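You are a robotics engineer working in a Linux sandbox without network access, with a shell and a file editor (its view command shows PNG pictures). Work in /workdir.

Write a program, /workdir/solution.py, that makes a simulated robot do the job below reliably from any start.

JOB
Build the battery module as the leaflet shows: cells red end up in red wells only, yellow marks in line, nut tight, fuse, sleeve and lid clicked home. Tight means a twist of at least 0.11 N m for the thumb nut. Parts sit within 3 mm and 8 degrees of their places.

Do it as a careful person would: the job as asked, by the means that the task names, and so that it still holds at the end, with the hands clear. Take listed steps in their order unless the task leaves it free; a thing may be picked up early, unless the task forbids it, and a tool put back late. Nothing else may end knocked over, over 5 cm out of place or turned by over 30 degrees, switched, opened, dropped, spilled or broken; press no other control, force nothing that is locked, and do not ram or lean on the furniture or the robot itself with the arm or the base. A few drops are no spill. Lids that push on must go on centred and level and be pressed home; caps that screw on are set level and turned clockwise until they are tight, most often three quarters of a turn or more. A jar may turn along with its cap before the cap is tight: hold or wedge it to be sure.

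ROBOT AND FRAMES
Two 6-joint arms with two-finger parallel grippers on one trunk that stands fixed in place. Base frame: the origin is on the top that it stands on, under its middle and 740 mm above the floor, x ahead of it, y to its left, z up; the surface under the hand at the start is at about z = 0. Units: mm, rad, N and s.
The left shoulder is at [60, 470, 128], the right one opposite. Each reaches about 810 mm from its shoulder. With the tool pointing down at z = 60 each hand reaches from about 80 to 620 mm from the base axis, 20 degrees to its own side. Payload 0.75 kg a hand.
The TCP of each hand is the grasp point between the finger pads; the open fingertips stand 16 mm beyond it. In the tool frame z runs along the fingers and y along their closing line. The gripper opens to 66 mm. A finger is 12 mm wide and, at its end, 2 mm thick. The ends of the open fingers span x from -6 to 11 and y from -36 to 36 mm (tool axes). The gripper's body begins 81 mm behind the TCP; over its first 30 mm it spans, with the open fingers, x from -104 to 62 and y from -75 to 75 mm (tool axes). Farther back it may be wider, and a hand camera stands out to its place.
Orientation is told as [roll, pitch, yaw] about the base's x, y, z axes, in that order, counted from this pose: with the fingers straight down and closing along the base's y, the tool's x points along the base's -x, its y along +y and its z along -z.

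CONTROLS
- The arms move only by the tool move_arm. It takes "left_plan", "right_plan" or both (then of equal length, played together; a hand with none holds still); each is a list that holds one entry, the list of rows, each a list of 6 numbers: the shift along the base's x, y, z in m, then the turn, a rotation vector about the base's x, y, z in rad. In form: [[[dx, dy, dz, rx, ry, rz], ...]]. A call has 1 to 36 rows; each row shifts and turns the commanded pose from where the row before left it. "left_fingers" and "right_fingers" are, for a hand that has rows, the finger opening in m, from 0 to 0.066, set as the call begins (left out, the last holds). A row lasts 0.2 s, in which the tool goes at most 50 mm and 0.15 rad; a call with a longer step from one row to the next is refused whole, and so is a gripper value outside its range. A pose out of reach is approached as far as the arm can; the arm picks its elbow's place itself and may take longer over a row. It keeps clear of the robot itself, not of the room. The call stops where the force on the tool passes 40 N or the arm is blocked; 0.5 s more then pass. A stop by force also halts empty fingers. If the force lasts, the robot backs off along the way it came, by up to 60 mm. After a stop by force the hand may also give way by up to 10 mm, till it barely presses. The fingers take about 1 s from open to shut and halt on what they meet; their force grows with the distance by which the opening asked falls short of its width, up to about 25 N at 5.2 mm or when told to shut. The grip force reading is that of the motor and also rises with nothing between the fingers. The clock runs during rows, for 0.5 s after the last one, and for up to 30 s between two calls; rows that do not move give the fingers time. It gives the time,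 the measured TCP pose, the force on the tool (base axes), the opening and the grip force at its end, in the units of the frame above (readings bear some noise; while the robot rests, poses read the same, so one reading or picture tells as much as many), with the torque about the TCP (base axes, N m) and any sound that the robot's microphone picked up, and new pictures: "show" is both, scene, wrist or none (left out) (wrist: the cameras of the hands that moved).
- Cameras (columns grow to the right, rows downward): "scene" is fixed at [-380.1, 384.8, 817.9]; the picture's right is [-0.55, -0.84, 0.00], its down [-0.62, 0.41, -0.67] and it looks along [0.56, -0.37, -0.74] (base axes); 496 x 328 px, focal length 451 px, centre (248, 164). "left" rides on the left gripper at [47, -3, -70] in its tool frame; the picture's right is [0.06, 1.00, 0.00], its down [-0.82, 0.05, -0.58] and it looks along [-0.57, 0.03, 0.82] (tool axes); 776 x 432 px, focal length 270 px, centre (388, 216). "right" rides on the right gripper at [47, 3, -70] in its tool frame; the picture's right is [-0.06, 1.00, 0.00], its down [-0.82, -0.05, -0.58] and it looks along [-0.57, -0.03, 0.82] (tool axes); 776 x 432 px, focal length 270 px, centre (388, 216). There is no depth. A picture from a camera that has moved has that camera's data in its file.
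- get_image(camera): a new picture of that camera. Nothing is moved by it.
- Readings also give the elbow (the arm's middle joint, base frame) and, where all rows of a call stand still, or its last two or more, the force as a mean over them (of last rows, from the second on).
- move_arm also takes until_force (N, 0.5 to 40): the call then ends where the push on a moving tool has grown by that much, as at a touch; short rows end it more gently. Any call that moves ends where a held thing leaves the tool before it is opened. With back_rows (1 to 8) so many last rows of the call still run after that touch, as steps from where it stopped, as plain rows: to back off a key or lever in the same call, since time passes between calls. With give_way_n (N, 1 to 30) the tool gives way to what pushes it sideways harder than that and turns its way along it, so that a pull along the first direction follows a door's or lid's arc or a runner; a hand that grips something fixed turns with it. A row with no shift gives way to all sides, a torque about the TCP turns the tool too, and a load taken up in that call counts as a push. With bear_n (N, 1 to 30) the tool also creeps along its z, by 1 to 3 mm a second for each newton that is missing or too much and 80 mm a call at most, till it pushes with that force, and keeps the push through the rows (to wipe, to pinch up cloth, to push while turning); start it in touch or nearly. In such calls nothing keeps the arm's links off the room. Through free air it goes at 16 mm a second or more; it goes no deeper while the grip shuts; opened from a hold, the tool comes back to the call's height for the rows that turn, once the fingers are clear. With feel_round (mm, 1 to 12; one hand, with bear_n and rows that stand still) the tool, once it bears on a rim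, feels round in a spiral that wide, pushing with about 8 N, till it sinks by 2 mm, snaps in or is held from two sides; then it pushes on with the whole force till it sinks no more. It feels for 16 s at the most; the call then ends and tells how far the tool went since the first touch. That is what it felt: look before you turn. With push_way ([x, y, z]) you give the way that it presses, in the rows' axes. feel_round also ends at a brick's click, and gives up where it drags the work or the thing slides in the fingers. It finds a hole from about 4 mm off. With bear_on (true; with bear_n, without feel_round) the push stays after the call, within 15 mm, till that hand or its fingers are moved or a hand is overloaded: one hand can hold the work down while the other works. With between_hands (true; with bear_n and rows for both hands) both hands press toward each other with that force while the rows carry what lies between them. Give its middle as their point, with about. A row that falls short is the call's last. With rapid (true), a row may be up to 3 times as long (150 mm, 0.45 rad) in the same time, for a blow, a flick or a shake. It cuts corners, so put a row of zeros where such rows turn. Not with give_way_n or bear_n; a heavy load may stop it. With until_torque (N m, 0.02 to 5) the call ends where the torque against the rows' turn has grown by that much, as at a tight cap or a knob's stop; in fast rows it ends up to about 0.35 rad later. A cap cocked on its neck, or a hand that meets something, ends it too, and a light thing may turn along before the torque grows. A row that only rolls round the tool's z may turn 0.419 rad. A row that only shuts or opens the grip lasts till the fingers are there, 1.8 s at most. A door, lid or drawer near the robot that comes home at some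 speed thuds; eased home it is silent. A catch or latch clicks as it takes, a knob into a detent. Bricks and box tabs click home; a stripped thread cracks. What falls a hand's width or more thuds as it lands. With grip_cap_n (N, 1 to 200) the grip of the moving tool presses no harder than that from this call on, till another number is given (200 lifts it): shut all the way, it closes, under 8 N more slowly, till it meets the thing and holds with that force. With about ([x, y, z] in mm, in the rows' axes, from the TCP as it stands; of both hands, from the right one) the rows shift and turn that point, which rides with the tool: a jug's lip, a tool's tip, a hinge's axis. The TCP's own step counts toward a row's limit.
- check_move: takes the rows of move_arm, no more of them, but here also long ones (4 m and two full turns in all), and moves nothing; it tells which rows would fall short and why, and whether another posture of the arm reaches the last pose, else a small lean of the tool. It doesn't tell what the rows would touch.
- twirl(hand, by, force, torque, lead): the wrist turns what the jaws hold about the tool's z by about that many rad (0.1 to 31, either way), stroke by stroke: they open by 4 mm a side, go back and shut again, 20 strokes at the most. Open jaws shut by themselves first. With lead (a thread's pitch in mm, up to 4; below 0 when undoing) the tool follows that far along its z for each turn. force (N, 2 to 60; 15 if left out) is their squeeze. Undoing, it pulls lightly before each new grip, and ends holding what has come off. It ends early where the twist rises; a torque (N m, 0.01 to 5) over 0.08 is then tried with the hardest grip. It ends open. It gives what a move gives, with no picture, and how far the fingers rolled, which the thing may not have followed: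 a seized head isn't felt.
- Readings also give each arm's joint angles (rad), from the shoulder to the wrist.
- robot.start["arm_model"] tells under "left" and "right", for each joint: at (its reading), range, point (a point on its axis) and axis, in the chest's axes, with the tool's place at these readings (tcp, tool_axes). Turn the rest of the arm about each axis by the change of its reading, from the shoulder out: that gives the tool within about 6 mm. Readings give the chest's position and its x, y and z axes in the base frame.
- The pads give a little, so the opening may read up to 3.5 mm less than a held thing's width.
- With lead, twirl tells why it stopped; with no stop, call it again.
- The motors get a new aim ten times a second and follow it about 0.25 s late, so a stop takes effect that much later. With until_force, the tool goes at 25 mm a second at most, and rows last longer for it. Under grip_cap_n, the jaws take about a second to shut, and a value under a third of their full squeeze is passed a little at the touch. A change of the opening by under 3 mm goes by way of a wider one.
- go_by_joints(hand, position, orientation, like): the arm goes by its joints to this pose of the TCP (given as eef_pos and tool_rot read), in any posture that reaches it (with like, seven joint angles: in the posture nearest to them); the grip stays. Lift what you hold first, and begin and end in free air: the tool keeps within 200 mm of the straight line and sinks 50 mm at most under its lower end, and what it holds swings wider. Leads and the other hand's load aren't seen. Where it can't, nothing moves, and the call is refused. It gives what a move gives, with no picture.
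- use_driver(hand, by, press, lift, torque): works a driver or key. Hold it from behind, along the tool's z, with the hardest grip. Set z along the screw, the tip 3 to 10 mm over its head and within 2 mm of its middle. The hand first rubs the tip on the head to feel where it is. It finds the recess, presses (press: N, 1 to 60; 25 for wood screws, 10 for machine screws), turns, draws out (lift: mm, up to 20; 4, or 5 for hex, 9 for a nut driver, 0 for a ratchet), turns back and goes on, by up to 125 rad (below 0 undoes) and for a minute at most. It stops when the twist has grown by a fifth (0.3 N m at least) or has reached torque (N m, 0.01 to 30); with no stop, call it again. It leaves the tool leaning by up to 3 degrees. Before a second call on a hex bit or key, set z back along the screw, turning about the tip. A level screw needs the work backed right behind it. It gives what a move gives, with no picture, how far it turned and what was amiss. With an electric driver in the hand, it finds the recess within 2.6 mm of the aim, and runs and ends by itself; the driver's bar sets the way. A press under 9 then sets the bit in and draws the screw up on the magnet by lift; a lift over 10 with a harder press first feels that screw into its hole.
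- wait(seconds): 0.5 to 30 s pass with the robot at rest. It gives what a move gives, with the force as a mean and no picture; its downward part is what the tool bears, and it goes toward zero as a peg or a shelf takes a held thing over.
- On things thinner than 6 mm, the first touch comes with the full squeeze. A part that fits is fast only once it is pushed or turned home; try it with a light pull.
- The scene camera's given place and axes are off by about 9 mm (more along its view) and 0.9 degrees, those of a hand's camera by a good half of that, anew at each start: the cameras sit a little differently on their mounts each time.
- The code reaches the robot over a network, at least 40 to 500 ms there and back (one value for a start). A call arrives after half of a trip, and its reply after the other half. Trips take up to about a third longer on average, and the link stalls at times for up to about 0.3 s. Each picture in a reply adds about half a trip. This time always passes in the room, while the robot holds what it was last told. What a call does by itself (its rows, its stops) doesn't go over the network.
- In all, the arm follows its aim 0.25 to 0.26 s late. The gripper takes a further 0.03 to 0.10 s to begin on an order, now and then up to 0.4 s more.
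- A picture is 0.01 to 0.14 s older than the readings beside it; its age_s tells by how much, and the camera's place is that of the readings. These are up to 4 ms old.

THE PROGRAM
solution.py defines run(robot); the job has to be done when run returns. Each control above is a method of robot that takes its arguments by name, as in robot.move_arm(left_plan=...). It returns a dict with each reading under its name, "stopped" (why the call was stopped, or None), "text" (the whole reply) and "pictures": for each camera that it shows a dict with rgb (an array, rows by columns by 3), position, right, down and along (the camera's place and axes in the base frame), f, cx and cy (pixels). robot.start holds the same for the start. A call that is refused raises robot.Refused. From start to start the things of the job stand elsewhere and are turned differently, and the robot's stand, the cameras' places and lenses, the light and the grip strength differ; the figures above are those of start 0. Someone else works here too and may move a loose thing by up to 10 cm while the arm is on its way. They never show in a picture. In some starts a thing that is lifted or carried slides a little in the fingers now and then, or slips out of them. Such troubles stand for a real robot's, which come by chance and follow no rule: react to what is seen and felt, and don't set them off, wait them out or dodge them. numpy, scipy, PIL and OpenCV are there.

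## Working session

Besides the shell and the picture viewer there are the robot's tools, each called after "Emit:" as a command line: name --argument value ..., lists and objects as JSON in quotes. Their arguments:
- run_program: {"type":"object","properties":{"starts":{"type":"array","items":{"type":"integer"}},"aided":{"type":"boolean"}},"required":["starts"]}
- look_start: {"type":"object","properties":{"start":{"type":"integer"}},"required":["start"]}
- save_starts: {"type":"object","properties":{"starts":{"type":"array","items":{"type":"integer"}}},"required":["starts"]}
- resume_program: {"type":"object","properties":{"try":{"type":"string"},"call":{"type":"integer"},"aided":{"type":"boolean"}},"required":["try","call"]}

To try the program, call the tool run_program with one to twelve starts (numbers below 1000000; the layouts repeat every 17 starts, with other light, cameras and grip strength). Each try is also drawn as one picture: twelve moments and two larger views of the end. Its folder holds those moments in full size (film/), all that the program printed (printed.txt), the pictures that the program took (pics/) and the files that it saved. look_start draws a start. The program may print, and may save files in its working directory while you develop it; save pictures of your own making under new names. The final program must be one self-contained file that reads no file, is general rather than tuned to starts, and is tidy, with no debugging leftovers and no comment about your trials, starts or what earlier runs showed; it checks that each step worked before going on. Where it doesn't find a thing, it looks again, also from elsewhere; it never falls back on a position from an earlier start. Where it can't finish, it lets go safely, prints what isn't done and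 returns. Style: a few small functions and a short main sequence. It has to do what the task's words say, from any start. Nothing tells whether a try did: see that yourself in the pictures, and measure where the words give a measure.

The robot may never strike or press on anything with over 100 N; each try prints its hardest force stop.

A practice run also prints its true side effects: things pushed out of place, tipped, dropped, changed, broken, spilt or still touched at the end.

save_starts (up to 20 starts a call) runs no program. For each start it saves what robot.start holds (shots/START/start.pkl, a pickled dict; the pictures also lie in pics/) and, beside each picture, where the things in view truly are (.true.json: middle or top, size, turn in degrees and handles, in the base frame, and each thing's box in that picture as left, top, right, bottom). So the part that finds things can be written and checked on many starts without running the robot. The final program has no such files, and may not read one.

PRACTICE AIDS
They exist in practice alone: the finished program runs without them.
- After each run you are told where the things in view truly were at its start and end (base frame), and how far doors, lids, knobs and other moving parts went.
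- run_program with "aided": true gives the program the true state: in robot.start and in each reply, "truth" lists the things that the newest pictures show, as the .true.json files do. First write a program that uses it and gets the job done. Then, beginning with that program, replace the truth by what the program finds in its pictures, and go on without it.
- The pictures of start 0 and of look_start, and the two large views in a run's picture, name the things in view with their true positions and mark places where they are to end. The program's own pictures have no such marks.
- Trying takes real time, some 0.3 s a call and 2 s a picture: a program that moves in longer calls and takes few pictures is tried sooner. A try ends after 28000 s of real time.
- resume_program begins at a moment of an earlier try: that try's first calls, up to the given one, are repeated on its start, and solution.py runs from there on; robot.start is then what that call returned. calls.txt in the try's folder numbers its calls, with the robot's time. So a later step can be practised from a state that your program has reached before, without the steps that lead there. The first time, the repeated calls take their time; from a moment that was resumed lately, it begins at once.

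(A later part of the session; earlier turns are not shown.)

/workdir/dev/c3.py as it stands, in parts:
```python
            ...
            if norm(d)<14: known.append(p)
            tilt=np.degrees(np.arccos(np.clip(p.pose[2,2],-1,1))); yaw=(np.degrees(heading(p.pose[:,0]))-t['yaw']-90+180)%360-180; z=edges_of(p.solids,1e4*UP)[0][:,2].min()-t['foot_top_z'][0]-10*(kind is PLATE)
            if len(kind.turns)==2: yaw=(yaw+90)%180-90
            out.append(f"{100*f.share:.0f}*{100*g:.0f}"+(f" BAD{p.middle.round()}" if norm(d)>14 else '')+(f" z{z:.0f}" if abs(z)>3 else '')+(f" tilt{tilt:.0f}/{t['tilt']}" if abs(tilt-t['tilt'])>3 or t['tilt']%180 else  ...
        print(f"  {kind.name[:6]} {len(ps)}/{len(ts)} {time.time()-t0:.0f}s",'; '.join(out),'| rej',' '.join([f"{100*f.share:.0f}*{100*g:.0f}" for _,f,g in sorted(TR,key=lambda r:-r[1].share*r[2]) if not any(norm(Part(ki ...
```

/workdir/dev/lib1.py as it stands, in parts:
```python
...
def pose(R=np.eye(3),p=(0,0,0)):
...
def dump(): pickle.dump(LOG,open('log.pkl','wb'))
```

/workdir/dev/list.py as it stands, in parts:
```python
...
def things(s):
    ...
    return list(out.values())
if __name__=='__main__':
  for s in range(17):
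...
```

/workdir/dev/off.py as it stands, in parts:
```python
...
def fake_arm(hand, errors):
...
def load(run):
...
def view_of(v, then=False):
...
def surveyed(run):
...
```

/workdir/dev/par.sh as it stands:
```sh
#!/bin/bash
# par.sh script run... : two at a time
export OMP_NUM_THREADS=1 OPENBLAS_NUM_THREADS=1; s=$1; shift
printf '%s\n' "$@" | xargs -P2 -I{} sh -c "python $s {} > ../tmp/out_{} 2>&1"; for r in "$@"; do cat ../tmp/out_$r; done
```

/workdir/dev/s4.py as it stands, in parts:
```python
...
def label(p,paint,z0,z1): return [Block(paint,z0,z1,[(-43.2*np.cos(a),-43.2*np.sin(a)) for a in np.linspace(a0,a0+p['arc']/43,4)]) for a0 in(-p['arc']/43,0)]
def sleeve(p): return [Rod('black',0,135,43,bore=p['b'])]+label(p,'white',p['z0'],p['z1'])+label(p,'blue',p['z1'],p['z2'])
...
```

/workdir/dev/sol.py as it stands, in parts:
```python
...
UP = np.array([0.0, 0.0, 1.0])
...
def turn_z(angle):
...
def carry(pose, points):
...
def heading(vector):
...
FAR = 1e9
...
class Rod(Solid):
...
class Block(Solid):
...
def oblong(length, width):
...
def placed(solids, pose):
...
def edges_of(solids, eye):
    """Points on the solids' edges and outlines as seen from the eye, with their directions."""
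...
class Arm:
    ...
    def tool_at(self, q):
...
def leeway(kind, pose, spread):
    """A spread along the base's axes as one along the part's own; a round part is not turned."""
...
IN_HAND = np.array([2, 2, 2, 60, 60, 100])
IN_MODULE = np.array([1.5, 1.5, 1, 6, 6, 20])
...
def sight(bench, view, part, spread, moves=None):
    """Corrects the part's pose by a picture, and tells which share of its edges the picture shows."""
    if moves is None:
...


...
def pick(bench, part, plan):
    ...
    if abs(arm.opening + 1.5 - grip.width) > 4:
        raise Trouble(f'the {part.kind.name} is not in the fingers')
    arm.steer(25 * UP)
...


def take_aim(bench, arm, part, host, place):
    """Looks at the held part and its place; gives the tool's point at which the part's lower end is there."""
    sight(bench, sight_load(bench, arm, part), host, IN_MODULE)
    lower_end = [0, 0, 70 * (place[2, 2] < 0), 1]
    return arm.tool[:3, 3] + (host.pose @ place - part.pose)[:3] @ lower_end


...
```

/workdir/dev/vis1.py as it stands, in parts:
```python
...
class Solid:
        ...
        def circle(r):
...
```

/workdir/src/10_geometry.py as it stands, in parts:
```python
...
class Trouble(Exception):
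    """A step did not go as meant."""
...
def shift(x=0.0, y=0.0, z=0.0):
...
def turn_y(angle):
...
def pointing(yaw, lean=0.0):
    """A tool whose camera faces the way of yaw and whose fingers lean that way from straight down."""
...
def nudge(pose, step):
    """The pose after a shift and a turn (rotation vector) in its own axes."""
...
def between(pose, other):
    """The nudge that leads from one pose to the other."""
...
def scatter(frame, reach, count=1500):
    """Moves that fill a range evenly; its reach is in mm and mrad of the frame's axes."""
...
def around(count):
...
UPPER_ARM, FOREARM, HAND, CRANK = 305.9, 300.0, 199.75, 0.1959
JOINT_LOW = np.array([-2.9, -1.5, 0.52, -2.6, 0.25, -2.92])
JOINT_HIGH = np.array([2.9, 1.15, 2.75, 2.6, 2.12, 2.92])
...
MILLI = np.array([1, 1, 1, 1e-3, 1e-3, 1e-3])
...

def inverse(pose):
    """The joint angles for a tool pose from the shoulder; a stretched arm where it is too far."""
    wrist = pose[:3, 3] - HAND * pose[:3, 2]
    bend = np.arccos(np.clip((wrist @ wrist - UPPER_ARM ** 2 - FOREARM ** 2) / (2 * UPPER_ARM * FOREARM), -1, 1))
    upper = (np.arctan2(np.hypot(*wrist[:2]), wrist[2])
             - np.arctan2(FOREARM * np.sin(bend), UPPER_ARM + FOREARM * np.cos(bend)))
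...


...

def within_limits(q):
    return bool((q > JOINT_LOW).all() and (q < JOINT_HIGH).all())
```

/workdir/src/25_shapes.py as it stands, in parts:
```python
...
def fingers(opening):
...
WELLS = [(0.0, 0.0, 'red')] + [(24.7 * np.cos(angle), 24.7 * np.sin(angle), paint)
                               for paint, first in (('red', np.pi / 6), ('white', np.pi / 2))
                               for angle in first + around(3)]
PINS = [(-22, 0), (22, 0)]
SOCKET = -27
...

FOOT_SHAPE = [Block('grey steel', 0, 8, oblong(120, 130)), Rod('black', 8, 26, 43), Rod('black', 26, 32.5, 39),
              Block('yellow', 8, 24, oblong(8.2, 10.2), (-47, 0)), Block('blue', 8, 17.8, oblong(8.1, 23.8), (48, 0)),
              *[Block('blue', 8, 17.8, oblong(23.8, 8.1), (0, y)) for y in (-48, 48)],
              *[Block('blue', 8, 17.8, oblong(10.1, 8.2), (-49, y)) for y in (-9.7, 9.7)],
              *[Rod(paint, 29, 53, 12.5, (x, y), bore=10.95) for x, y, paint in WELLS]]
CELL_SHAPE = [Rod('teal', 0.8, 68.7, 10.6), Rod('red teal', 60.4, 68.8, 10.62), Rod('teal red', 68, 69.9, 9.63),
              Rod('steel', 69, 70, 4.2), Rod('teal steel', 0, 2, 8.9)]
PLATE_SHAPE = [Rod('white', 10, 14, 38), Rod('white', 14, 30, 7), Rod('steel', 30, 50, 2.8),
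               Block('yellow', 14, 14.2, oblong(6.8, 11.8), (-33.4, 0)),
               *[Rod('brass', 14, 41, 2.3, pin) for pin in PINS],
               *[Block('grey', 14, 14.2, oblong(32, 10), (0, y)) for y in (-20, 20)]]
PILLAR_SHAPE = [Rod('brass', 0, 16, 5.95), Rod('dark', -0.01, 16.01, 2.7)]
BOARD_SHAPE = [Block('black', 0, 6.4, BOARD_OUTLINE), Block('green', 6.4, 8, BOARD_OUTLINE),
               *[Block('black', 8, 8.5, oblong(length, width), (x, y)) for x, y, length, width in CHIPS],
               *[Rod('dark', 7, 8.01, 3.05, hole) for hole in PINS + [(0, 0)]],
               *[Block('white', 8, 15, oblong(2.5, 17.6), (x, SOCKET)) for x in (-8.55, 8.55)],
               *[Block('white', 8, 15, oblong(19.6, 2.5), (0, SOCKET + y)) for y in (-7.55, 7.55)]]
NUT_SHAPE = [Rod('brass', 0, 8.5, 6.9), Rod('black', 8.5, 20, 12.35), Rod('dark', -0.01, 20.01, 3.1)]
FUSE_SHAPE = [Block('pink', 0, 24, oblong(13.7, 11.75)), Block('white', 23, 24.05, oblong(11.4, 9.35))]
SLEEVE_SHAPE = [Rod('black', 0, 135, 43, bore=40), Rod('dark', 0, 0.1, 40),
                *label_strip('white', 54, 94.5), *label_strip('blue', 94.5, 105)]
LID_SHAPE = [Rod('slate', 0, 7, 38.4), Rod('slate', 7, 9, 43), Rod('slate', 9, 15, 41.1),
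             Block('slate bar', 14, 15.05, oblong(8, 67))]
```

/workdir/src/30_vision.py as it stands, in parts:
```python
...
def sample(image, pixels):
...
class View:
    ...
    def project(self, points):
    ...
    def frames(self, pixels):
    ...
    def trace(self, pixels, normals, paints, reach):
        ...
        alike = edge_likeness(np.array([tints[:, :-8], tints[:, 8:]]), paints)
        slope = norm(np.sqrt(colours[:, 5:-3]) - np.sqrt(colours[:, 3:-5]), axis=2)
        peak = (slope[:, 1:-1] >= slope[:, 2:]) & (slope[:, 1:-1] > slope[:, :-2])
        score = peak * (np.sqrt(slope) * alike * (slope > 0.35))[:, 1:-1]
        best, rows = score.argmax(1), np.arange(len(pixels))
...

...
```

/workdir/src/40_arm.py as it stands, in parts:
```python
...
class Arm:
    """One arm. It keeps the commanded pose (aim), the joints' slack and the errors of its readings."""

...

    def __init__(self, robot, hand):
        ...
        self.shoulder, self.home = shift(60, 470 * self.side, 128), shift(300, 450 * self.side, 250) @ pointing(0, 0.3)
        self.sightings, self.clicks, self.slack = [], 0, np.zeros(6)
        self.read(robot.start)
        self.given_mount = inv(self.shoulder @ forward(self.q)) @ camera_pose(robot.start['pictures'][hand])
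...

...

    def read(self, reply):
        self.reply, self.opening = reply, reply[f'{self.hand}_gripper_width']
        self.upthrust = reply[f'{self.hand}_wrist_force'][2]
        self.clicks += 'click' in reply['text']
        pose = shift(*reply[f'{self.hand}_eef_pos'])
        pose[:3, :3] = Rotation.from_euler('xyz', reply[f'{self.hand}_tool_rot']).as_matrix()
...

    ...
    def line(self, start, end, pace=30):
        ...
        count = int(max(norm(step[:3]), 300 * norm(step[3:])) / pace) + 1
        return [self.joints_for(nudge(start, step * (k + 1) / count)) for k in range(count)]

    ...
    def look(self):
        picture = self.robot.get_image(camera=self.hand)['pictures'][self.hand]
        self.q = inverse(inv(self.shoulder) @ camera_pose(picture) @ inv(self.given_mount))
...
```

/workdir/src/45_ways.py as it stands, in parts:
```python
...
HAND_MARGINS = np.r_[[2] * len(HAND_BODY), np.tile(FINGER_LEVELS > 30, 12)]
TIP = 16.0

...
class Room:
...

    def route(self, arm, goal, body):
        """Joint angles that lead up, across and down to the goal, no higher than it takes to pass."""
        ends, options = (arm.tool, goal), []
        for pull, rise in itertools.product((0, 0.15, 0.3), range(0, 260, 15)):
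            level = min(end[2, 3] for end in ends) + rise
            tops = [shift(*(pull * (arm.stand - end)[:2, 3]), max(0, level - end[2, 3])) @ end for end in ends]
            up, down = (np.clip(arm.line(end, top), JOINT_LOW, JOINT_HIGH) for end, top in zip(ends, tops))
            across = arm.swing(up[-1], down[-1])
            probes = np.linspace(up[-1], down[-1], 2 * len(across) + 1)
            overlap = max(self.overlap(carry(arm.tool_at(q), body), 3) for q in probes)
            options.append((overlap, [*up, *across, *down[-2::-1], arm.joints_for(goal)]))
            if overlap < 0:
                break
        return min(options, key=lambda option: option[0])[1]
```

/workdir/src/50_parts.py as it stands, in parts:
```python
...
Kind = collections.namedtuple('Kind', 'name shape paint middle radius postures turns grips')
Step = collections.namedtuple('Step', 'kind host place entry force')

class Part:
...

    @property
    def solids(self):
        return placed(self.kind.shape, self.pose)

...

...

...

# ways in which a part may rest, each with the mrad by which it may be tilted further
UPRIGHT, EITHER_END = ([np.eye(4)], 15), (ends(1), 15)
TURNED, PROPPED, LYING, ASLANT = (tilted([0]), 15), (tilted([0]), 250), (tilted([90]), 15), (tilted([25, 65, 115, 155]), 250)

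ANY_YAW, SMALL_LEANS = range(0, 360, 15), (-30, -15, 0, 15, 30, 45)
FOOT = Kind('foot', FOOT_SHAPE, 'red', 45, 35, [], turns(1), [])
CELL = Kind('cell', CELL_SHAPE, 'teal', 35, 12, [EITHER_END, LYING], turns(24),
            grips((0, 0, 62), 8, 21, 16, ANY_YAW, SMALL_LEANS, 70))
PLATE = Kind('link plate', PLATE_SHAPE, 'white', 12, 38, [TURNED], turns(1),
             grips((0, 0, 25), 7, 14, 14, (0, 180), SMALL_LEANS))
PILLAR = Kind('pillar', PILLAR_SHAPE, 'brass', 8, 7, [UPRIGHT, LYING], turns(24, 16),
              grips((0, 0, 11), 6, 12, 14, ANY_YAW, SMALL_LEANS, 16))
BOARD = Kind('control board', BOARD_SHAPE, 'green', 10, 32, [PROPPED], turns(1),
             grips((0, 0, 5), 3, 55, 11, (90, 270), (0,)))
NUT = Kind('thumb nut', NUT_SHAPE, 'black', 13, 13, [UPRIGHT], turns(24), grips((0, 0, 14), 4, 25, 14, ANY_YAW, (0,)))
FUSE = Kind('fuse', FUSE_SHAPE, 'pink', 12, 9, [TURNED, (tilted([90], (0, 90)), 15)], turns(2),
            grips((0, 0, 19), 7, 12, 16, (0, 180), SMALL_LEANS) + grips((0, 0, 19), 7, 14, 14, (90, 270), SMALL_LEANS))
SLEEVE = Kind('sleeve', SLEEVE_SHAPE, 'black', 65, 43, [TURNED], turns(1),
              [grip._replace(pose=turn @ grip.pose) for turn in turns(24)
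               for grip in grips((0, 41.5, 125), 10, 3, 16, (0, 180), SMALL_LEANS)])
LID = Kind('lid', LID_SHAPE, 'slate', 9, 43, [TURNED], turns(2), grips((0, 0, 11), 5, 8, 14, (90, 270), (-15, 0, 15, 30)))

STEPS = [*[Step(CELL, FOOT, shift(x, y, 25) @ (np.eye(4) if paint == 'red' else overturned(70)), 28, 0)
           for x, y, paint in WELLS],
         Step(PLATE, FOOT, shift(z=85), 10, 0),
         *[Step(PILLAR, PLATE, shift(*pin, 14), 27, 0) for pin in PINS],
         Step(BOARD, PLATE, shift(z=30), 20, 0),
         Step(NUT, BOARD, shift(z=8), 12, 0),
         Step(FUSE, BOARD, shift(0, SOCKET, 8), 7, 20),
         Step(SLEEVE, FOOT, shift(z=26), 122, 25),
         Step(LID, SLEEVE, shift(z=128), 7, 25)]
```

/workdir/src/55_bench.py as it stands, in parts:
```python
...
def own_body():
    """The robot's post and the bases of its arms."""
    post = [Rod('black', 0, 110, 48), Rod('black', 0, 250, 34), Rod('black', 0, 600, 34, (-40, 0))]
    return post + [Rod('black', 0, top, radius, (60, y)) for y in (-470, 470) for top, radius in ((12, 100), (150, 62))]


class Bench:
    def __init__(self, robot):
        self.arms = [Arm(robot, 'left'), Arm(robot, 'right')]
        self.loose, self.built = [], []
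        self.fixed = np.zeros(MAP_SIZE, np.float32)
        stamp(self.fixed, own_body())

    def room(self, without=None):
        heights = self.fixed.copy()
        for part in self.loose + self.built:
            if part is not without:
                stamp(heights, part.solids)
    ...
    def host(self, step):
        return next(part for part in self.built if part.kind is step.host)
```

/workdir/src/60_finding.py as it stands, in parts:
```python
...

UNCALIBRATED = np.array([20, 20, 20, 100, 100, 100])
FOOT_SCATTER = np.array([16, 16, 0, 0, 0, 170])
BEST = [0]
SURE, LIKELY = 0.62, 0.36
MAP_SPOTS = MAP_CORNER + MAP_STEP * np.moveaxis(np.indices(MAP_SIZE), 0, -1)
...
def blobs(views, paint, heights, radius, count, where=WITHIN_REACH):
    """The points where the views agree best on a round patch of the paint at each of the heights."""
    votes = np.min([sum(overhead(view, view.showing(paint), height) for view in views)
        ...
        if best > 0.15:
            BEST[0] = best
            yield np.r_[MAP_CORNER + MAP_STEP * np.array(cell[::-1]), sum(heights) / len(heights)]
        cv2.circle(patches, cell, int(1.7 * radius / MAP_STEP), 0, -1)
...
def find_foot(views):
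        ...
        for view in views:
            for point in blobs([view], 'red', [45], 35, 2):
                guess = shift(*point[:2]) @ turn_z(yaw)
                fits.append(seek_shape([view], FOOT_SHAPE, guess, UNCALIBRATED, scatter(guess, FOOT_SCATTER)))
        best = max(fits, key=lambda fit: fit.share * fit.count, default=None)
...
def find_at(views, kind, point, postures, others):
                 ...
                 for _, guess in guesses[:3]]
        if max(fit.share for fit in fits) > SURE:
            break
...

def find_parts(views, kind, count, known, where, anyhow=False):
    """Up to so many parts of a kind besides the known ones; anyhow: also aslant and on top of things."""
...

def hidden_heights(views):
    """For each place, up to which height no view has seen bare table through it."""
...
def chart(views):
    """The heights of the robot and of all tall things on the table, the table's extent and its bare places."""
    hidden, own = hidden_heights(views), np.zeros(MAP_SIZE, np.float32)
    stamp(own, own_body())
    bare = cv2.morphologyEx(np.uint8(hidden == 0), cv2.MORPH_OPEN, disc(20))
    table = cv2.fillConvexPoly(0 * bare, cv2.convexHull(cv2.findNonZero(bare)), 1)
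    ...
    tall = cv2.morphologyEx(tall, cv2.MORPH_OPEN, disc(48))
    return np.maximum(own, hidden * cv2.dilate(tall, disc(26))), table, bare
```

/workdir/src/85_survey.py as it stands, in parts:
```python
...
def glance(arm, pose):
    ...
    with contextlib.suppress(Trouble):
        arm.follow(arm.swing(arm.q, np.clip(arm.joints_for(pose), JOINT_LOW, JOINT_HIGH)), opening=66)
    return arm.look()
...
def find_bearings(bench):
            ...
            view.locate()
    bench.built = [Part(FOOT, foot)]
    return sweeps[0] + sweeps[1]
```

```bash
cd /workdir/dev; cat > bias.py <<'E'
"""bias.py runs: (held part - foot) by vision minus truth, in (along view, across, up)"""
from off import *
N={'CELL':('battery cell',35),'PLATE':('link plate',25),'PILLAR':('contact pillar',8),'BOARD':('control board',7.5),'FUSE':('pink fuse',12),'NUT':('thumb nut',10),'LID':('module lid',7.5),'SLEEVE':('module sleeve',67.5)}
for run in sys.argv[1:]:
    L=load(run); R={}
    foot=np.array(next(t for v in L['views'] for t in v['truth'] if t['name']=='module foot')['centre']); foot=np.r_[foot[0]+4.2,foot[1],0]
    def err(v,f):
        if f[0]=='FOOT': return carry(f[2],53*UP)-foot-53*UP
        name,h=N[f[0]]; c=carry(f[2],h*UP); ts=[np.array(t['centre']) for t in v['truth'] if t['name']==name]
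        return min((c-t for t in ts),key=norm) if ts else None
    for v in L['views']:
        F=[f for f in v['fits'] if f[0]!='JIG']
        if len(F)==2 and F[0][0]!=F[1][0] and min(f[3] for f in F)>.5:
            a,b=err(v,F[0]),err(v,F[1])
            if a is None or b is None or norm(a-b)>8: continue
            tool=fake_arm(v['hand'],v['errors']).tool_at(v['q']); R.setdefault((F[0][0],v['hand'][0]),[]).append(turn_z(-heading(-tool[:,0]))[:3,:3]@(a-b))
    print(run,' | '.join(f"{k[0]} {k[1]} {len(r)} {np.mean(r,0)}" for k,r in R.items()))
E
python bias.py 019_start{0,6,13} 020_start{0,6,13} 017_start{0,7}; grep -h blocked ../runs/020_start{0,6,13}/notes.txt | cut -c1-70 | head -n 20
```

```text
019_start0 CELL r 15 [-1.3  0.1  1.4] | CELL l 9 [-0.9 -0.3  0.8] | PLATE r 3 [-0.9  0.   0.8] | PILLAR r 4 [ 0.9 -0.4 -1. ]
019_start6 CELL r 3 [-0.6 -0.5  1.1] | CELL l 9 [-0.7 -0.   0.9] | PLATE r 3 [-0.3 -0.4  1.4]
019_start13 CELL l 12 [-1.  -0.   1.1] | PLATE l 3 [-0.9  0.8  1.8]
020_start0 CELL r 6 [-0.7  0.2  1.4] | CELL l 8 [-0.6 -0.6  1.1] | PLATE r 3 [-1.2 -0.3  1. ] | PILLAR r 4 [ 1.   0.1 -3.6]
020_start6 CELL r 3 [-0.9 -0.5  1.5] | CELL l 6 [-0.7 -0.5  0.7] | PLATE r 3 [-0.3  0.3  1.5] | PILLAR r 4 [ 0.6  0.2 -0.9] | BOARD r 6 [-0.   0.1  0.6] | FUSE r 3 [ 0.2  0.2 -1. ] | SLEEVE r 2 [-0.8 -0.   1. ] | LID r 1 [-0.4 -0.2 -0.5]
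020_start13 CELL l 9 [-0.5  0.4  1.3] | PLATE l 3 [0.4 0.4 1.3]
017_start0 CELL r 6 [-2.1 -0.3  2.1] | CELL l 17 [-0.9  0.2  1. ]
017_start7 CELL r 9 [-1.3  0.   1.8] | CELL l 32 [-2.6 -0.1  2.1] | PLATE r 4 [-0.7 -0.1  1.4] | PILLAR r 3 [ 0.6  0.5 -1. ]
   blocked 28.765220627084474 [ 1.1  0.3 28.8]
   blocked 28.614047484983914 [-0.4 -1.3 28.9]
   blocked 15.827193648729121 [ 0.6 -0.2  8.7]
   blocked 10.574694271906878 [ 1.8  0.1 10.8]
   blocked 10.840080177548643 [ 1.8 -0.2 11. ]
   blocked 6.6104307734281065 [ 3.6 -0.3  6.2]
   blocked 3.4950130658763214 [ 5.2 -0.5  6.4]
   blocked 10.191115463609407 [ 3.  -0.8 10.6]
   blocked 19.123438978452185 [ 5.7  2.1 19.2]
   blocked 30.6100862512276 [-1.2  2.2 30.8]
   blocked 29.868113064777702 [-1.2  1.  30.4]
   blocked 27.897159732374746 [-1.  -0.4 28.4]
   blocked 30.373017894597126 [ 1.  -0.2 30.9]
   blocked 30.9642507701313 [-1.9  0.5 31.2]
   blocked 30.69392112888167 [ 1.2 -1.5 31. ]
   blocked 30.79734068244059 [ 0.   1.3 31.2]
   blocked 8.132386867556278 [-0.1  0.2  8.5]
   blocked 70.43708265239766 [-1.   0.7 72.4]
   blocked 77.77222326905755 [ 9.6 21.7 79.9]
```

```bash
cd /workdir/dev; cat > bias2.py <<'E'
from off import *
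import inspect,textwrap
N={'CELL':('battery cell',35),'PLATE':('link plate',25),'PILLAR':('contact pillar',8),'BOARD':('control board',7.5),'FUSE':('pink fuse',12),'NUT':('thumb nut',10),'LID':('module lid',7.5),'SLEEVE':('module sleeve',67.5)}
src=textwrap.dedent(inspect.getsource(View.trace))
def variant(g):
    s=src.replace("    peak =","    power = colours ** %f\n    steep, slope = slope, norm((power[:, 5:-3] - power[:, 3:-5]) / (power.mean(1, keepdims=True) + 1) ** (1 - 0.5 / %f), axis=2)\n    peak ="%(g,g)).replace("np.sqrt(slope) * alike * (slope > 0.35)","np.sqrt(steep) * alike * (steep > 0.35)")
    d={}; exec(s,sol.__dict__,d); return d['trace']
for run in sys.argv[1:]:
  L=load(run)
  foot=np.array(next(t for v in L['views'] for t in v['truth'] if t['name']=='module foot')['centre']); foot=np.r_[foot[0]+4.2,foot[1],0]
  def err(v,k,X):
        if k=='FOOT': return carry(X,53*UP)-foot-53*UP
        name,h=N[k]; c=carry(X,h*UP); ts=[np.array(t['centre']) for t in v['truth'] if t['name']==name]
        return min((c-t for t in ts),key=norm) if ts else np.ones(3)*99
  for g in (.5,1,2):
    View.trace=variant(g); R={}
    for v in L['views']:
        F=v['fits']
        if len(F)==2 and F[0][0]!=F[1][0] and min(f[3] for f in F)>.5:
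            view=view_of(v,True); S=[getattr(sol,f[0]+'_SHAPE') for f in F]
            a=fit_shape([view],S[0],F[0][2],leeway(getattr(sol,F[0][0]),F[0][2],IN_HAND*[2,2,2,1,1,1]),placed(S[1],F[1][2])); b=fit_shape([view],S[1],F[1][2],IN_MODULE*[2,2,2,1,1,1],placed(S[0],F[0][2]))
            e=err(v,F[0][0],a.pose)-err(v,F[1][0],b.pose)
            if norm(e)<8: R.setdefault(F[0][0],[]).append([*turn_z(-heading(-view.tool[:,0]))[:3,:3]@e,100*a.share,100*b.share])
    print(run,g,' | '.join(f"{k} {np.mean(r,0)}" for k,r in R.items() if k not in ('LID','SLEEVE')))
E
./par.sh bias2.py 019_start{0,13} 020_start6 017_start7
```

```text
019_start0 0.5 CELL [-1.2 -0.1  1.3 69.3 72.5] | PLATE [-0.8  0.1  0.9 78.6 87.4] | PILLAR [ 0.7 -0.4 -0.8 52.6 91.9]
019_start0 1 CELL [-0.9 -0.2  1.2 73.  73. ] | PLATE [-0.8 -0.   1.1 81.  87.7] | PILLAR [ 0.4 -0.4 -0.6 52.  92.3]
019_start0 2 CELL [-0.6 -0.1  1.2 72.2 71. ] | PLATE [-0.7 -0.1  1.2 81.4 80.5] | PILLAR [-0.  -0.4 -0.1 50.6 91.9]
019_start13 0.5 CELL [-1.  -0.1  1.1 73.8 71.8] | PLATE [-0.9  0.8  1.9 83.3 81.1]
019_start13 1 CELL [-1.  -0.   1.2 73.6 69.8] | PLATE [-0.8  0.8  1.9 84.2 81.3]
019_start13 2 CELL [-0.8 -0.   1.3 73.1 66.8] | PLATE [-0.7  0.9  2.  82.  69.6]
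020_start6 0.5 CELL [-0.8 -0.5  0.9 73.2 57.4] | PLATE [-0.4  0.4  1.5 81.9 84.9] | PILLAR [ 0.5  0.2 -0.8 52.1 92.5] | BOARD [-0.1  0.1  0.5 86.8 85.6] | FUSE [ 0.4  0.2 -1.2 67.8 85.3]
020_start6 1 CELL [-0.7 -0.5  1.1 74.2 57. ] | PLATE [-0.4  0.4  1.6 81.1 82.3] | PILLAR [ 0.2  0.3 -0.5 52.9 92.7] | BOARD [-0.2  0.1  0.3 86.9 85.1] | FUSE [ 0.5  0.1 -1.4 64.4 86.6]
020_start6 2 CELL [-0.6 -0.5  1.2 74.6 56. ] | PLATE [-0.3  0.4  1.8 81.7 80.1] | PILLAR [-0.1  0.3 -0.2 52.9 92.1] | BOARD [-0.3  0.1  0.4 84.4 83.5] | FUSE [ 0.6  0.2 -1.6 61.9 85.6]
017_start7 0.5 CELL [-1.8 -0.1  1.6 54.6 41.8] | PLATE [-0.6 -0.1  1.4 81.5 58.7] | PILLAR [ 0.5  0.5 -0.9 50.9 95.9]
017_start7 1 CELL [-1.7 -0.1  1.6 55.3 41.4] | PLATE [-0.6 -0.2  1.3 85.4 55.8] | PILLAR [ 0.   0.5 -0.5 50.5 96.5]
017_start7 2 CELL [-1.4 -0.1  1.4 54.9 39.9] | PLATE [-0.7 -0.3  1.2 82.9 48.9] | PILLAR [-0.5  0.5  0.1 50.5 96.9]
```

```bash
cd /workdir && python - <<'E'
def sub(p, *pairs):
    s=open(p).read()
    for a,b in pairs:
        assert a in s,(p,a)
        s=s.replace(a,b)
    open(p,'w').write(s)
sub('src/10_geometry.py',
('''def inverse(pose):
    """The joint angles for a tool pose from the shoulder; a stretched arm where it is too far."""''','''def inverse(pose, least_bend=0.0):
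    """The joint angles for a tool pose from the shoulder; a stretched arm where it is too far."""'''),
('''    upper = (np.arctan2(np.hypot''','''    bend = max(bend, least_bend)
    upper = (np.arctan2(np.hypot'''),
('''

def within_limits(q):
    return bool((q > JOINT_LOW).all() and (q < JOINT_HIGH).all())


''','\n'))
sub('src/25_shapes.py',
('''FOOT_SHAPE = [Block('grey steel', 0, 8, oblong(120, 130)), Rod('black', 8, 26, 43), Rod('black', 26, 32.5, 39),
              Block('yellow', 8, 24, oblong(8.2, 10.2), (-47, 0)), Block('blue', 8, 17.8, oblong(8.1, 23.8), (48, 0)),
              *[Block('blue', 8, 17.8, oblong(23.8, 8.1), (0, y)) for y in (-48, 48)],
              *[Block('blue', 8, 17.8, oblong(10.1, 8.2), (-49, y)) for y in (-9.7, 9.7)],
''','''JIG_SHAPE = [Block('grey steel', 0, 8, oblong(120, 130)), Block('blue', 8, 17.8, oblong(8.1, 23.8), (48, 0)),
             *[Block('blue', 8, 17.8, oblong(23.8, 8.1), (0, y)) for y in (-48, 48)],
             *[Block('blue', 8, 17.8, oblong(10.1, 8.2), (-49, y)) for y in (-9.7, 9.7)]]
FOOT_SHAPE = [Rod('black', 8, 26, 43), Rod('black', 26, 32.5, 39), Block('yellow', 8, 24, oblong(8.2, 10.2), (-47, 0)),
'''),
("68.7, 10.6)","68.7, 10.68)"),("68.8, 10.62)","68.8, 10.7)"),("69.9, 9.63)","69.9, 9.7)"),("Rod('white', 10, 14, 38)","Rod('white', 10, 14, 38.3)"))
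sub('src/30_vision.py',
('''        slope = norm(np.sqrt(colours[:, 5:-3]) - np.sqrt(colours[:, 3:-5]), axis=2)
''','''        slope = norm(colours[:, 5:-3] - colours[:, 3:-5], axis=2)
        contrast = slope / np.sqrt(4 * colours[:, 4:-4].mean(2) + 4)
'''),("np.sqrt(slope) * alike * (slope > 0.35)","np.sqrt(contrast) * alike * (contrast > 0.35)"))
sub('src/40_arm.py',
("self.sightings, self.clicks, self.slack = [], 0, np.zeros(6)","self.sightings, self.clicks, self.slack = [], 0, np.zeros(6)\n        self.load = self.held = None"),
('''    """One arm. It keeps the commanded pose (aim), the joints' slack and the errors of its readings."""''','''    """One arm. It keeps the commanded pose (aim), the joints' slack, the errors of its readings,
    the part in its fingers (load) and that part's pose in the tool's frame (held)."""'''),
('''    @property
    def tool(self):''','''    def joints_near(self, pose):
        """The joint angles that bring the tool as near to the pose as their ranges allow."""
        return np.clip(inverse(inv(self.stand) @ pose, JOINT_LOW[2] + self.zeros[2] - CRANK - 0.05) - self.zeros,
                       JOINT_LOW - 0.05, JOINT_HIGH + 0.05)

    @property
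    def tool(self):'''),
("""        self.reply, self.opening = reply, reply[f'{self.hand}_gripper_width']
        self.upthrust = reply[f'{self.hand}_wrist_force'][2]
        self.clicks += 'click' in reply['text']
""","""        self.reply, self.opening = self.listen(reply), reply[f'{self.hand}_gripper_width']
        self.upthrust = reply[f'{self.hand}_wrist_force'][2]
"""),
("    def read(self, reply):","""    def listen(self, reply):
        self.clicks += any(sound in str(reply.get('heard')) for sound in ('snap', 'click'))
        return reply

    def read(self, reply):"""),
("return [self.joints_for(nudge(","return [self.joints_near(nudge("),
("self.robot.get_image(camera=self.hand)['pictures']","self.listen(self.robot.get_image(camera=self.hand))['pictures']"))
s=open('src/45_ways.py').read(); a=s.index("    def route(")
s=s[:a]+'''    def route(self, arm, goal, body):
        """Joint angles that lead up, across above all loose things, and down to the goal."""
        options = []
        for level in range(170, 430, 20):
            up, down = (arm.line(end, shift(z=max(0, level - end[2, 3])) @ end) for end in (arm.tool, goal))
            across = arm.swing(up[-1], down[-1])
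            swept = np.vstack([carry(arm.tool_at(q), body) for q in np.linspace(up[-1], down[-1], 2 * len(across) + 1)])
            overlap = max(self.overlap(swept, 3), FLIGHT_LEVEL - swept[:, 2].min())
            options.append((overlap, [*up, *across, *down[-2::-1], arm.joints_near(goal)]))
            if overlap < 0:
                break
        return min(options, key=lambda option: option[0])[1]

'''
s=s.replace("TIP = 16.0","TIP, FLIGHT_LEVEL = 16.0, 145"); open('src/45_ways.py','w').write(s)
s=open('src/50_parts.py').read(); a=s.index("# ways in which a part may rest")
s=s[:a]+'''# ways in which a part may rest, each with the mrad by which it may be tilted further
UPRIGHT, EITHER_END, TURNED = ([np.eye(4)], 15), (ends(1), 15), (tilted([0]), 15)
LYING, PROPPED, ASLANT = (tilted([90]), 15), (tilted([0]), 250), (tilted([25, 65, 115, 155]), 250)

ANY_YAW, LEANS, ANY_LEAN = range(0, 360, 15), (0, 15, -15, 30, -30, 45), (0, 15, -15, 30, -30, 45, -45, 60, -60, 85, -85)
JIG = Kind('jig', JIG_SHAPE, 'steel', 14, 50, [], turns(1), [])
FOOT = Kind('foot', FOOT_SHAPE, 'red', 20, 43, [], turns(1), [])
CELL = Kind('cell', CELL_SHAPE, 'teal', 35, 11, [EITHER_END, LYING], turns(24),
            grips((0, 0, 62), 8, 21, 16, ANY_YAW, ANY_LEAN, 70))
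PLATE = Kind('link plate', PLATE_SHAPE, 'white', 12, 38, [TURNED], turns(1), grips((0, 0, 25), 7, 14, 14, (0, 180), LEANS))
PILLAR = Kind('pillar', PILLAR_SHAPE, 'brass', 8, 6, [UPRIGHT, LYING], turns(24, 16),
              grips((0, 0, 11), 6, 12, 14, ANY_YAW, ANY_LEAN, 16))
BOARD = Kind('control board', BOARD_SHAPE, 'green', 8, 32, [PROPPED], turns(1), grips((0, 0, 5), 3, 55, 11, (90, 270), LEANS))
NUT = Kind('thumb nut', NUT_SHAPE, 'black', 13, 12, [UPRIGHT, (tilted([75, 180]), 100)], turns(24),
           grips((0, 0, 14), 4, 25, 14, ANY_YAW, ANY_LEAN + (135, -135)))
FUSE = Kind('fuse', FUSE_SHAPE, 'pink', 12, 7, [TURNED, (tilted([90], (0, 90)), 15)], turns(2),
            grips((0, 0, 19), 7, 12, 16, (0, 180), ANY_LEAN) + grips((0, 0, 19), 7, 14, 14, (90, 270), ANY_LEAN))
SLEEVE = Kind('sleeve', SLEEVE_SHAPE, 'black', 67, 43, [TURNED, LYING], turns(1),
              [grip._replace(pose=turn @ grip.pose) for turn in turns(24)
               for grip in grips((0, 41.5, 125), 10, 3, 16, (0, 180), LEANS)])
LID = Kind('lid', LID_SHAPE, 'slate', 9, 43, [TURNED], turns(2), grips((0, 0, 11), 5, 8, 14, (90, 270), LEANS[:4]))

STEPS = [*[Step(CELL, FOOT, shift(x, y, 25) @ (np.eye(4) if paint == 'red' else overturned(70)), 28, False)
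           for x, y, paint in WELLS],
         Step(PLATE, FOOT, shift(z=85), 10, False),
         *[Step(PILLAR, PLATE, shift(*pin, 14), 27, False) for pin in PINS],
         Step(BOARD, PLATE, shift(z=30), 20, False),
         Step(NUT, BOARD, shift(z=8), 12, False),
         Step(FUSE, BOARD, shift(0, SOCKET, 8), 7, True),
         Step(SLEEVE, FOOT, shift(z=26), 97, True),
         Step(LID, SLEEVE, shift(z=128), 7, True)]

'''
s=s.replace("'kind host place entry force'","'kind host place entry clicks'"); open('src/50_parts.py','w').write(s)
sub('src/55_bench.py',('''class Bench:
    def __init__(self, robot):
        self.arms = [Arm(robot, 'left'), Arm(robot, 'right')]
        self.loose, self.built = [], []
        self.fixed = np.zeros(MAP_SIZE, np.float32)
        stamp(self.fixed, own_body())
''','''class Bench:
    """The arms, the loose and the built parts, maps of the table, and the tool poses of failed attempts."""

    def __init__(self, robot):
        self.arms = [Arm(robot, 'left'), Arm(robot, 'right')]
        self.loose, self.built, self.failed = [], [], []
        self.fixed, self.table, self.bare, self.jig = own_body(), None, None, None

    def other(self, arm):
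        return self.arms[arm is self.arms[0]]
'''),('''    """The robot's post and the bases of its arms."""
    post = [Rod('black', 0, 110, 48), Rod('black', 0, 250, 34), Rod('black', 0, 600, 34, (-40, 0))]
    return post + [Rod('black', 0, top, radius, (60, y)) for y in (-470, 470) for top, radius in ((12, 100), (150, 62))]
''','''    """A height map of the robot's post and the bases of its arms."""
    heights = np.zeros(MAP_SIZE, np.float32)
    stamp(heights, [Rod('black', 0, 110, 48), Rod('black', 0, 250, 34), Rod('black', 0, 600, 34, (-40, 0))])
    for y in (-470, 470):
        stamp(heights, [Rod('black', 0, 12, 100, (60, y)), Rod('black', 0, 150, 62, (60, y))])
    return heights
'''),('''if part.kind is step.host)
''','''if part.kind is step.host)

    def wanted(self, kind):
        """How many parts of the kind are not yet built in."""
        return sum(step.kind is kind for step in STEPS) - sum(part.kind is kind for part in self.built)
'''))
sub('src/60_finding.py',("BEST = [0]\nSURE, LIKELY = 0.62, 0.36","SURE, LIKELY = 0.9, 0.55"),
("""            BEST[0] = best
            yield np.r_""","            yield best, np.r_"),
('"""The points where the views agree best on a round patch of the paint at each of the heights."""','"""The points where the views agree best on a round patch of the paint at each of the heights, after their scores."""'),
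("for point in blobs([view], 'red'","for _, point in blobs([view], 'red'"),
("seek_shape([view], FOOT_SHAPE,","seek_shape([view], LANDMARK,"),("UNCALIBRATED = ","LANDMARK = JIG_SHAPE + FOOT_SHAPE\nUNCALIBRATED = "),
("if max(fit.share for fit in fits) > SURE:","if max(fit.share for fit in fits) > 0.65:"),
("""    hidden, own = hidden_heights(views), np.zeros(MAP_SIZE, np.float32)
    stamp(own, own_body())
""","    hidden, own = hidden_heights(views), own_body()\n"),
("return np.maximum(own, hidden * cv2.dilate(tall, disc(26))), table, bare","fixed = np.maximum(own, hidden * cv2.dilate(tall, disc(26)))\n    return fixed, WITHIN_REACH * table * (fixed < 30), bare"),
("the table's extent and its bare places","the places where parts may be, and the bare places"))
s=open('src/60_finding.py').read(); a=s.index("def find_parts("); b=s.index("def hidden_heights(")
s=s[:a]+'''def find_parts(bench, views, kind, anyhow):
    """The loose parts of a kind; anyhow: also those that are aslant or on top of things."""
    span, count, known, finds = max(kind.middle - 19, 0), bench.wanted(kind), bench.built + bench.loose, []
    searches = [({kind.middle + 4 - span, kind.middle + 4 + span}, kind.postures), ([kind.radius], kind.postures[1:])]
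    searches += [([height], kind.postures + [ASLANT]) for height in range(20, 150, 20) if anyhow]
    seeds = ((score, point, postures) for heights, postures in searches if postures
             for score, point in blobs(views, kind.paint, heights, kind.radius, count + 4, bench.table))
    for score, point, postures in seeds:
        sure = [part for worth, part in finds if worth > SURE]
        if len(sure) >= count:
            break
        if not any(part.covers(point) for part in known + sure):
            fit = find_at(views, kind, point, postures, solids_near(known + sure, point))
            letdowns = sum(norm(pose[:2, 3] - point[:2]) < 20 + kind.radius for pose in bench.failed)
            finds.append((fit.share + score / 2 - 0.05 * letdowns, Part(kind, fit.pose)))
    parts = []
    for worth, part in sorted(finds, key=lambda find: -find[0]):
        if worth > LIKELY and not any(other.covers(part.middle) for other in known + parts):
            parts.append(part)
    return parts[:count]


def turn_to_label(views, sleeve):
    """Turns the sleeve's pose to where the views show its label, or else cannot rule it out."""
    outward = np.array([turn_z(angle)[:3, 0] for angle in around(90)])
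    points, votes = carry(sleeve.pose, -43 * outward + np.outer([60, 75, 90], UP)[:, None]), 0
    for view in views:
        pixels, rays = view.project(points), points - view.eye
        facing = (rays * (outward @ sleeve.pose[:3, :3].T)).sum(2) / norm(rays, axis=2)
        weights = np.maximum(facing - 0.2, 0) * view.frames(pixels) * (sample(view.steepness, pixels) > 0)
        votes += (weights * np.clip(sample(view.image, pixels)[..., 0] / 40 - 2.2, -1, 1)).sum(0)
    best = max(range(90), key=lambda turn: np.roll(votes, 10 - turn)[:21].sum())
    sleeve.pose = sleeve.pose @ turn_z(around(90)[best])


'''+s[b:]
open('src/60_finding.py','w').write(s)
sub('src/85_survey.py',("np.clip(arm.joints_for(pose), JOINT_LOW, JOINT_HIGH)","arm.joints_near(pose)"),
("for point in blobs(","for _, point in blobs("),("FOOT_SHAPE","LANDMARK"),
('''    bench.built = [Part(FOOT, foot)]
    return sweeps[0] + sweeps[1]
''','''    bench.jig, bench.built = foot, [Part(JIG, foot), Part(FOOT, foot)]
    return sweeps[0] + sweeps[1]


def survey(bench, views, lost=None):
    """Maps the table and finds all loose parts; the lost kind is sought in every posture."""
    bench.fixed, bench.table, bench.bare = chart(views)
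    bench.loose = []
    for kind in (SLEEVE, CELL, PLATE, BOARD, LID, NUT, PILLAR, FUSE):
        bench.loose += find_parts(bench, views, kind, kind is lost)
    for part in bench.loose:
        if part.kind is SLEEVE:
            turn_to_label(views, part)


def look_again(bench, lost, attempt):
    for arm in bench.arms:
        park(bench, arm)
    aside = 0.2 * np.sin(2 * attempt)
    survey(bench, sweep(bench.arms[0], aside) + sweep(bench.arms[1], aside), lost if attempt > 1 else None)
'''))
E
cat > src/70_plan.py <<'E'


# ---------------------------------------------------------------- choosing a hold

Plan = collections.namedtuple('Plan', 'cost part arm grip goal step')
NO_PLAN, DETOUR = Plan(np.inf, *[None] * 5), 3.5


def cheapest(plans):
    return min(plans, key=lambda plan: plan.cost, default=NO_PLAN)


def strain(arm, pose, rise):
    """A cost for the arm's posture at the pose and above it; endless where it cannot get there."""
    if pose[2, 2] > -0.2 or abs(pose[2, 1]) > 0.55:
        return np.inf
    low, high = arm.joints_for(pose), arm.joints_for(shift(z=rise) @ pose)
    spare = np.min([low - JOINT_LOW, high - JOINT_LOW, JOINT_HIGH - low, JOINT_HIGH - high], axis=0)
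    if spare.min() < 0:
        return np.inf
    return 6 * np.maximum(0.35 - spare, 0).sum() + 0.7 * abs(low[3]) + 0.15 * abs(low[5]) + 5 * (1 + pose[2, 2])


def crowding(room, pose, opening, leeway_up):
    """A cost for how near the hand comes to other things; endless where staying that much higher would not clear them."""
    points = carry(pose, hand_points(opening))
    overlap = max(room.overlap(points, HAND_MARGINS), 0)
    if overlap > leeway_up:
        return np.inf
    return overlap / 4 + np.clip(room.overlap(points + overlap * UP, HAND_MARGINS + 1), 0, 12) / 4


def awkwardness(kind, pose):
    """A cost for building a part in with the tool leaning: the camera then sees less, and the nut cannot be twirled."""
    return np.inf if kind is NUT and pose[2, 2] > -0.99 else 8 * (pose[2, 0] + 0.1) ** 2


def effort(bench, room, arm, opening, step=None):
    """The function that gives the whole cost of having the tool at a pose, on the table or for a step."""
    rise, leeway_up = (step.entry + 26, 20 if step.kind is CELL else 1.5) if step else (45, 5)
    failed, known = np.reshape(bench.failed, (-1, 4, 4)), {}

    def cost(pose):
        key = np.rint(pose * 500 + 0.123).astype(int).tobytes()
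        if key not in known:
            known[key] = strain(arm, pose, rise) + (awkwardness(step.kind, pose) if step else 0)
            if known[key] < np.inf:
                letdowns = (norm((failed - pose) * [100, 100, 100, 1], axis=(1, 2)) < 60).sum()
                known[key] += crowding(room, pose, opening, leeway_up) + 0.7 * letdowns ** 2
        return known[key]

    return cost


def best_transfer(bench, room, part, goal, step=None, limit=np.inf):
    """The easiest way to bring a part to the goal in one hold, if one costs less than the limit."""
    best, holds = NO_PLAN, part.kind.grips
    for arm, (width, opening) in itertools.product(bench.arms, {grip[1:] for grip in holds}):
        taking, leaving = effort(bench, room, arm, opening), effort(bench, room, arm, width + 6, step)
        for grip in holds:
            cost = taking(part.pose @ grip.pose) if grip[1:] == (width, opening) else np.inf
            for turn in part.kind.turns if cost < limit else ():
                total = cost + 1.5 * leaving(goal @ turn @ grip.pose)
                if total < limit:
                    best, limit = Plan(total, part, arm, grip, goal @ turn, step), total
    return best


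def rests(bench, room, part, lying=False, away_from=None):
    """Poses in which the part can be put down on bare table, at spots that are handy for the arms."""
    free = cv2.erode(bench.bare & (room.heights[0] < 2), disc(24 + (part.kind.middle if lying else part.kind.radius)))
    handy = -norm(MAP_SPOTS - bench.jig[:2, 3], axis=2) - 0.5 * norm(MAP_SPOTS - part.middle[:2], axis=2)
    handy[(free == 0) | (away_from is not None and norm(MAP_SPOTS - away_from[:2], axis=2) < 170)] = -FAR
    stances = ([shift(z=part.kind.radius) @ rest @ shift(z=-part.kind.middle) for rest in LYING[0][::2]] if lying
               else turns(12)[:max(12 // len(part.kind.turns), 1)])
    for _ in range(10):
        _, best, _, cell = cv2.minMaxLoc(handy)
        if best > -FAR:
            yield from (shift(*MAP_SPOTS[cell[::-1]]) @ stance for stance in stances)
        cv2.circle(handy, cell, 70 // MAP_STEP, -FAR, -1)


def best_relay(bench, part, goal, step, limit=np.inf, lying=False):
    """The easiest way to put the part down where another hold can bring it to the goal."""
    best, room = NO_PLAN, bench.room(part)
    for rest in rests(bench, room, part, lying):
        onward = best_transfer(bench, room, Part(part.kind, rest), goal, step, limit - DETOUR).cost + DETOUR
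        plan = best_transfer(bench, room, part, rest, None, 2 * (limit - onward)) if onward < limit else NO_PLAN
        if plan.arm:
            best = plan._replace(cost=onward + plan.cost / 2)
            limit = best.cost
    return best


def rearrangements(bench, part):
    """Ways to help a part that cannot be stood up as it is: to lay it down otherwise, or to move what is near it."""
    for stand in itertools.islice(rests(bench, bench.room(part), part), 2):
        yield best_relay(bench, part, stand, None, lying=True)
    for other in sorted(bench.loose, key=lambda other: norm((other.middle - part.middle)[:2]) - 2 * other.middle[2]):
        if other is not part and norm((other.middle - part.middle)[:2]) < 160:
            room = bench.room(other)
            yield cheapest(best_transfer(bench, room, other, rest) for rest in rests(bench, room, other, False, part.middle))


def choose(bench, step):
    """What to do next for a step: to build a part in, or first to put something down elsewhere."""
    goal, parts = bench.host(step).pose @ step.place, [part for part in bench.loose if part.kind is step.kind]
    best = cheapest(best_transfer(bench, bench.room(part), part, goal, step) for part in parts)
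    for part in parts:
        if best.cost > DETOUR + 3:
            best = cheapest([best, best_relay(bench, part, goal, step, best.cost - 2)])
    for plan in itertools.chain([best], *(rearrangements(bench, part) for part in parts)):
        if plan.arm:
            return plan
    bench.loose = [part for part in bench.loose if part not in parts]
    raise Trouble(f'no {step.kind.name} can be taken')
E
cat > src/80_handling.py <<'E'


# ---------------------------------------------------------------- handling

# how far off a pose may be, in mm and mrad
ON_TABLE = np.array([6, 6, 3, 20, 20, 150])
PROPPED_UP = np.array([6, 6, 6, 150, 150, 150])
IN_HAND = np.array([2, 2, 2, 60, 60, 100])
SLIDING = np.array([6, 0, 11, 0, 200, 0])
TOUCH = 7.5


def travel(bench, arm, goal, **options):
    """Brings the tool to the goal, clear of all things."""
    body = hand_points(max(arm.opening, options.get('opening', 0)))
    if arm.load:
        body = np.vstack([body, carry(arm.held, edges_of(arm.load.kind.shape, 1e3 * UP)[0][::4])])
    arm.follow(bench.room(arm.load).route(arm, goal, body), **options)
    if arm.upthrust > 2 * TOUCH:
        raise Trouble('the hand has met something')
    if norm(between(arm.tool, arm.tool_at(arm.joints_near(goal))) / [7, 7, 7, 0.05, 0.05, 0.05]) > 1:
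        arm.anchor()
        arm.follow(arm.line(arm.tool, goal))


def park(bench, arm):
    if arm.tool[1, 3] * arm.side < 400 or arm.tool[2, 3] < 220:
        travel(bench, arm, arm.home)


def glide(arm, point, pace=3.0, steering=0.75, force=TOUCH):
    """Goes down to the point, keeping above it, till the tool is there, is borne or a part clicks."""
    clicks = arm.clicks
    for _ in range(80):
        miss = point - arm.tool[:3, 3]
        if miss[2] > -0.7 or arm.upthrust > force or arm.clicks > clicks:
            break
        step = np.r_[steering * np.clip(miss[:2], -4, 4), max(miss[2], -pace)]
        arm.steer(step) if steering else arm.push(step)


def sight(bench, view, part, spread, moves=None, screens=()):
    """Corrects the part's pose by a picture, and tells which share of its edges the picture shows."""
    if moves is None:
        turning = not part.spins and part.kind is not SLEEVE
        moves = scatter(shift(*part.middle), 2 * spread * [1, 1, 0, 0, 0, turning], 600)
    others = bench.near(part) + list(screens)
    fit = seek_shape([view], part.kind.shape, part.pose, leeway(part.kind, part.pose, spread), moves, others)
    if fit.share > 0.35:
        part.pose = fit.pose
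    return fit.share


def sight_load(bench, arm, view):
    """Finds how the part sits in the arm's fingers, in which it may have slid."""
    if arm.opening < 1.2:
        raise Trouble(f'the {arm.load.kind.name} has slipped out')
    arm.load.pose = arm.tool @ arm.held
    slides = shift(z=-6) @ scatter(arm.tool @ shift(z=10), SLIDING, 3000)
    sight(bench, view, arm.load, IN_HAND, slides, placed(fingers(arm.opening), arm.tool))
    arm.held = inv(arm.tool) @ arm.load.pose


def recognise(bench, arm, part):
    """Makes sure by a close look that the part is there and the right way round; else forgets it."""
    view, spread = arm.look(), PROPPED_UP if part.kind is BOARD or 0.1 < abs(part.pose[2, 2]) < 0.99 else ON_TABLE
    share = sight(bench, view, part, spread, screens=part.holder)
    twin = Part(part.kind, part.pose @ (overturned(70) if part.kind is CELL else turn_z(np.pi)))
    bench.loose.remove(part)
    if part.kind.name in (CELL.name, PLATE.name) and sight(bench, view, twin, spread / 3, screens=part.holder) > max(share, 0.5):
        bench.loose.append(twin)
        raise Trouble(f'the {part.kind.name} is the other way round')
    if share < 0.45:
        raise Trouble(f'the {part.kind.name} is not where it was')
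    bench.loose.append(part)


def take_hold(bench, plan):
    arm, grip, part, room = plan.arm, plan.grip, plan.part, bench.room(plan.part)
    park(bench, bench.other(arm))
    travel(bench, arm, shift(z=45) @ part.pose @ grip.pose, opening=max(grip.opening, 50))
    recognise(bench, arm, part)
    if crowding(room, part.pose @ grip.pose, grip.opening - 4, 12) == np.inf:
        raise Trouble(f'the {part.kind.name} is too close to something')
    arm.follow(arm.line(arm.tool, shift(z=22) @ part.pose @ grip.pose, 10), opening=grip.opening)
    sight(bench, arm.look(), part, ON_TABLE / 2, screens=part.holder)
    overlap = room.overlap(carry(part.pose @ grip.pose, hand_points(grip.opening)), HAND_MARGINS)
    glide(arm, (part.pose @ grip.pose)[:3, 3] + np.clip(overlap, 0, 5) * UP, 8)
    arm.grip(0)
    if abs(arm.opening + 1.2 - grip.width) > (1.6 if part.kind is SLEEVE and arm.opening < 2 else 4):
        arm.grip(grip.opening)
        raise Trouble(f'the {part.kind.name} is not in the fingers')
    arm.load, arm.held = part, inv(arm.tool) @ part.pose


def lift(bench, arm):
    arm.steer(25 * UP)
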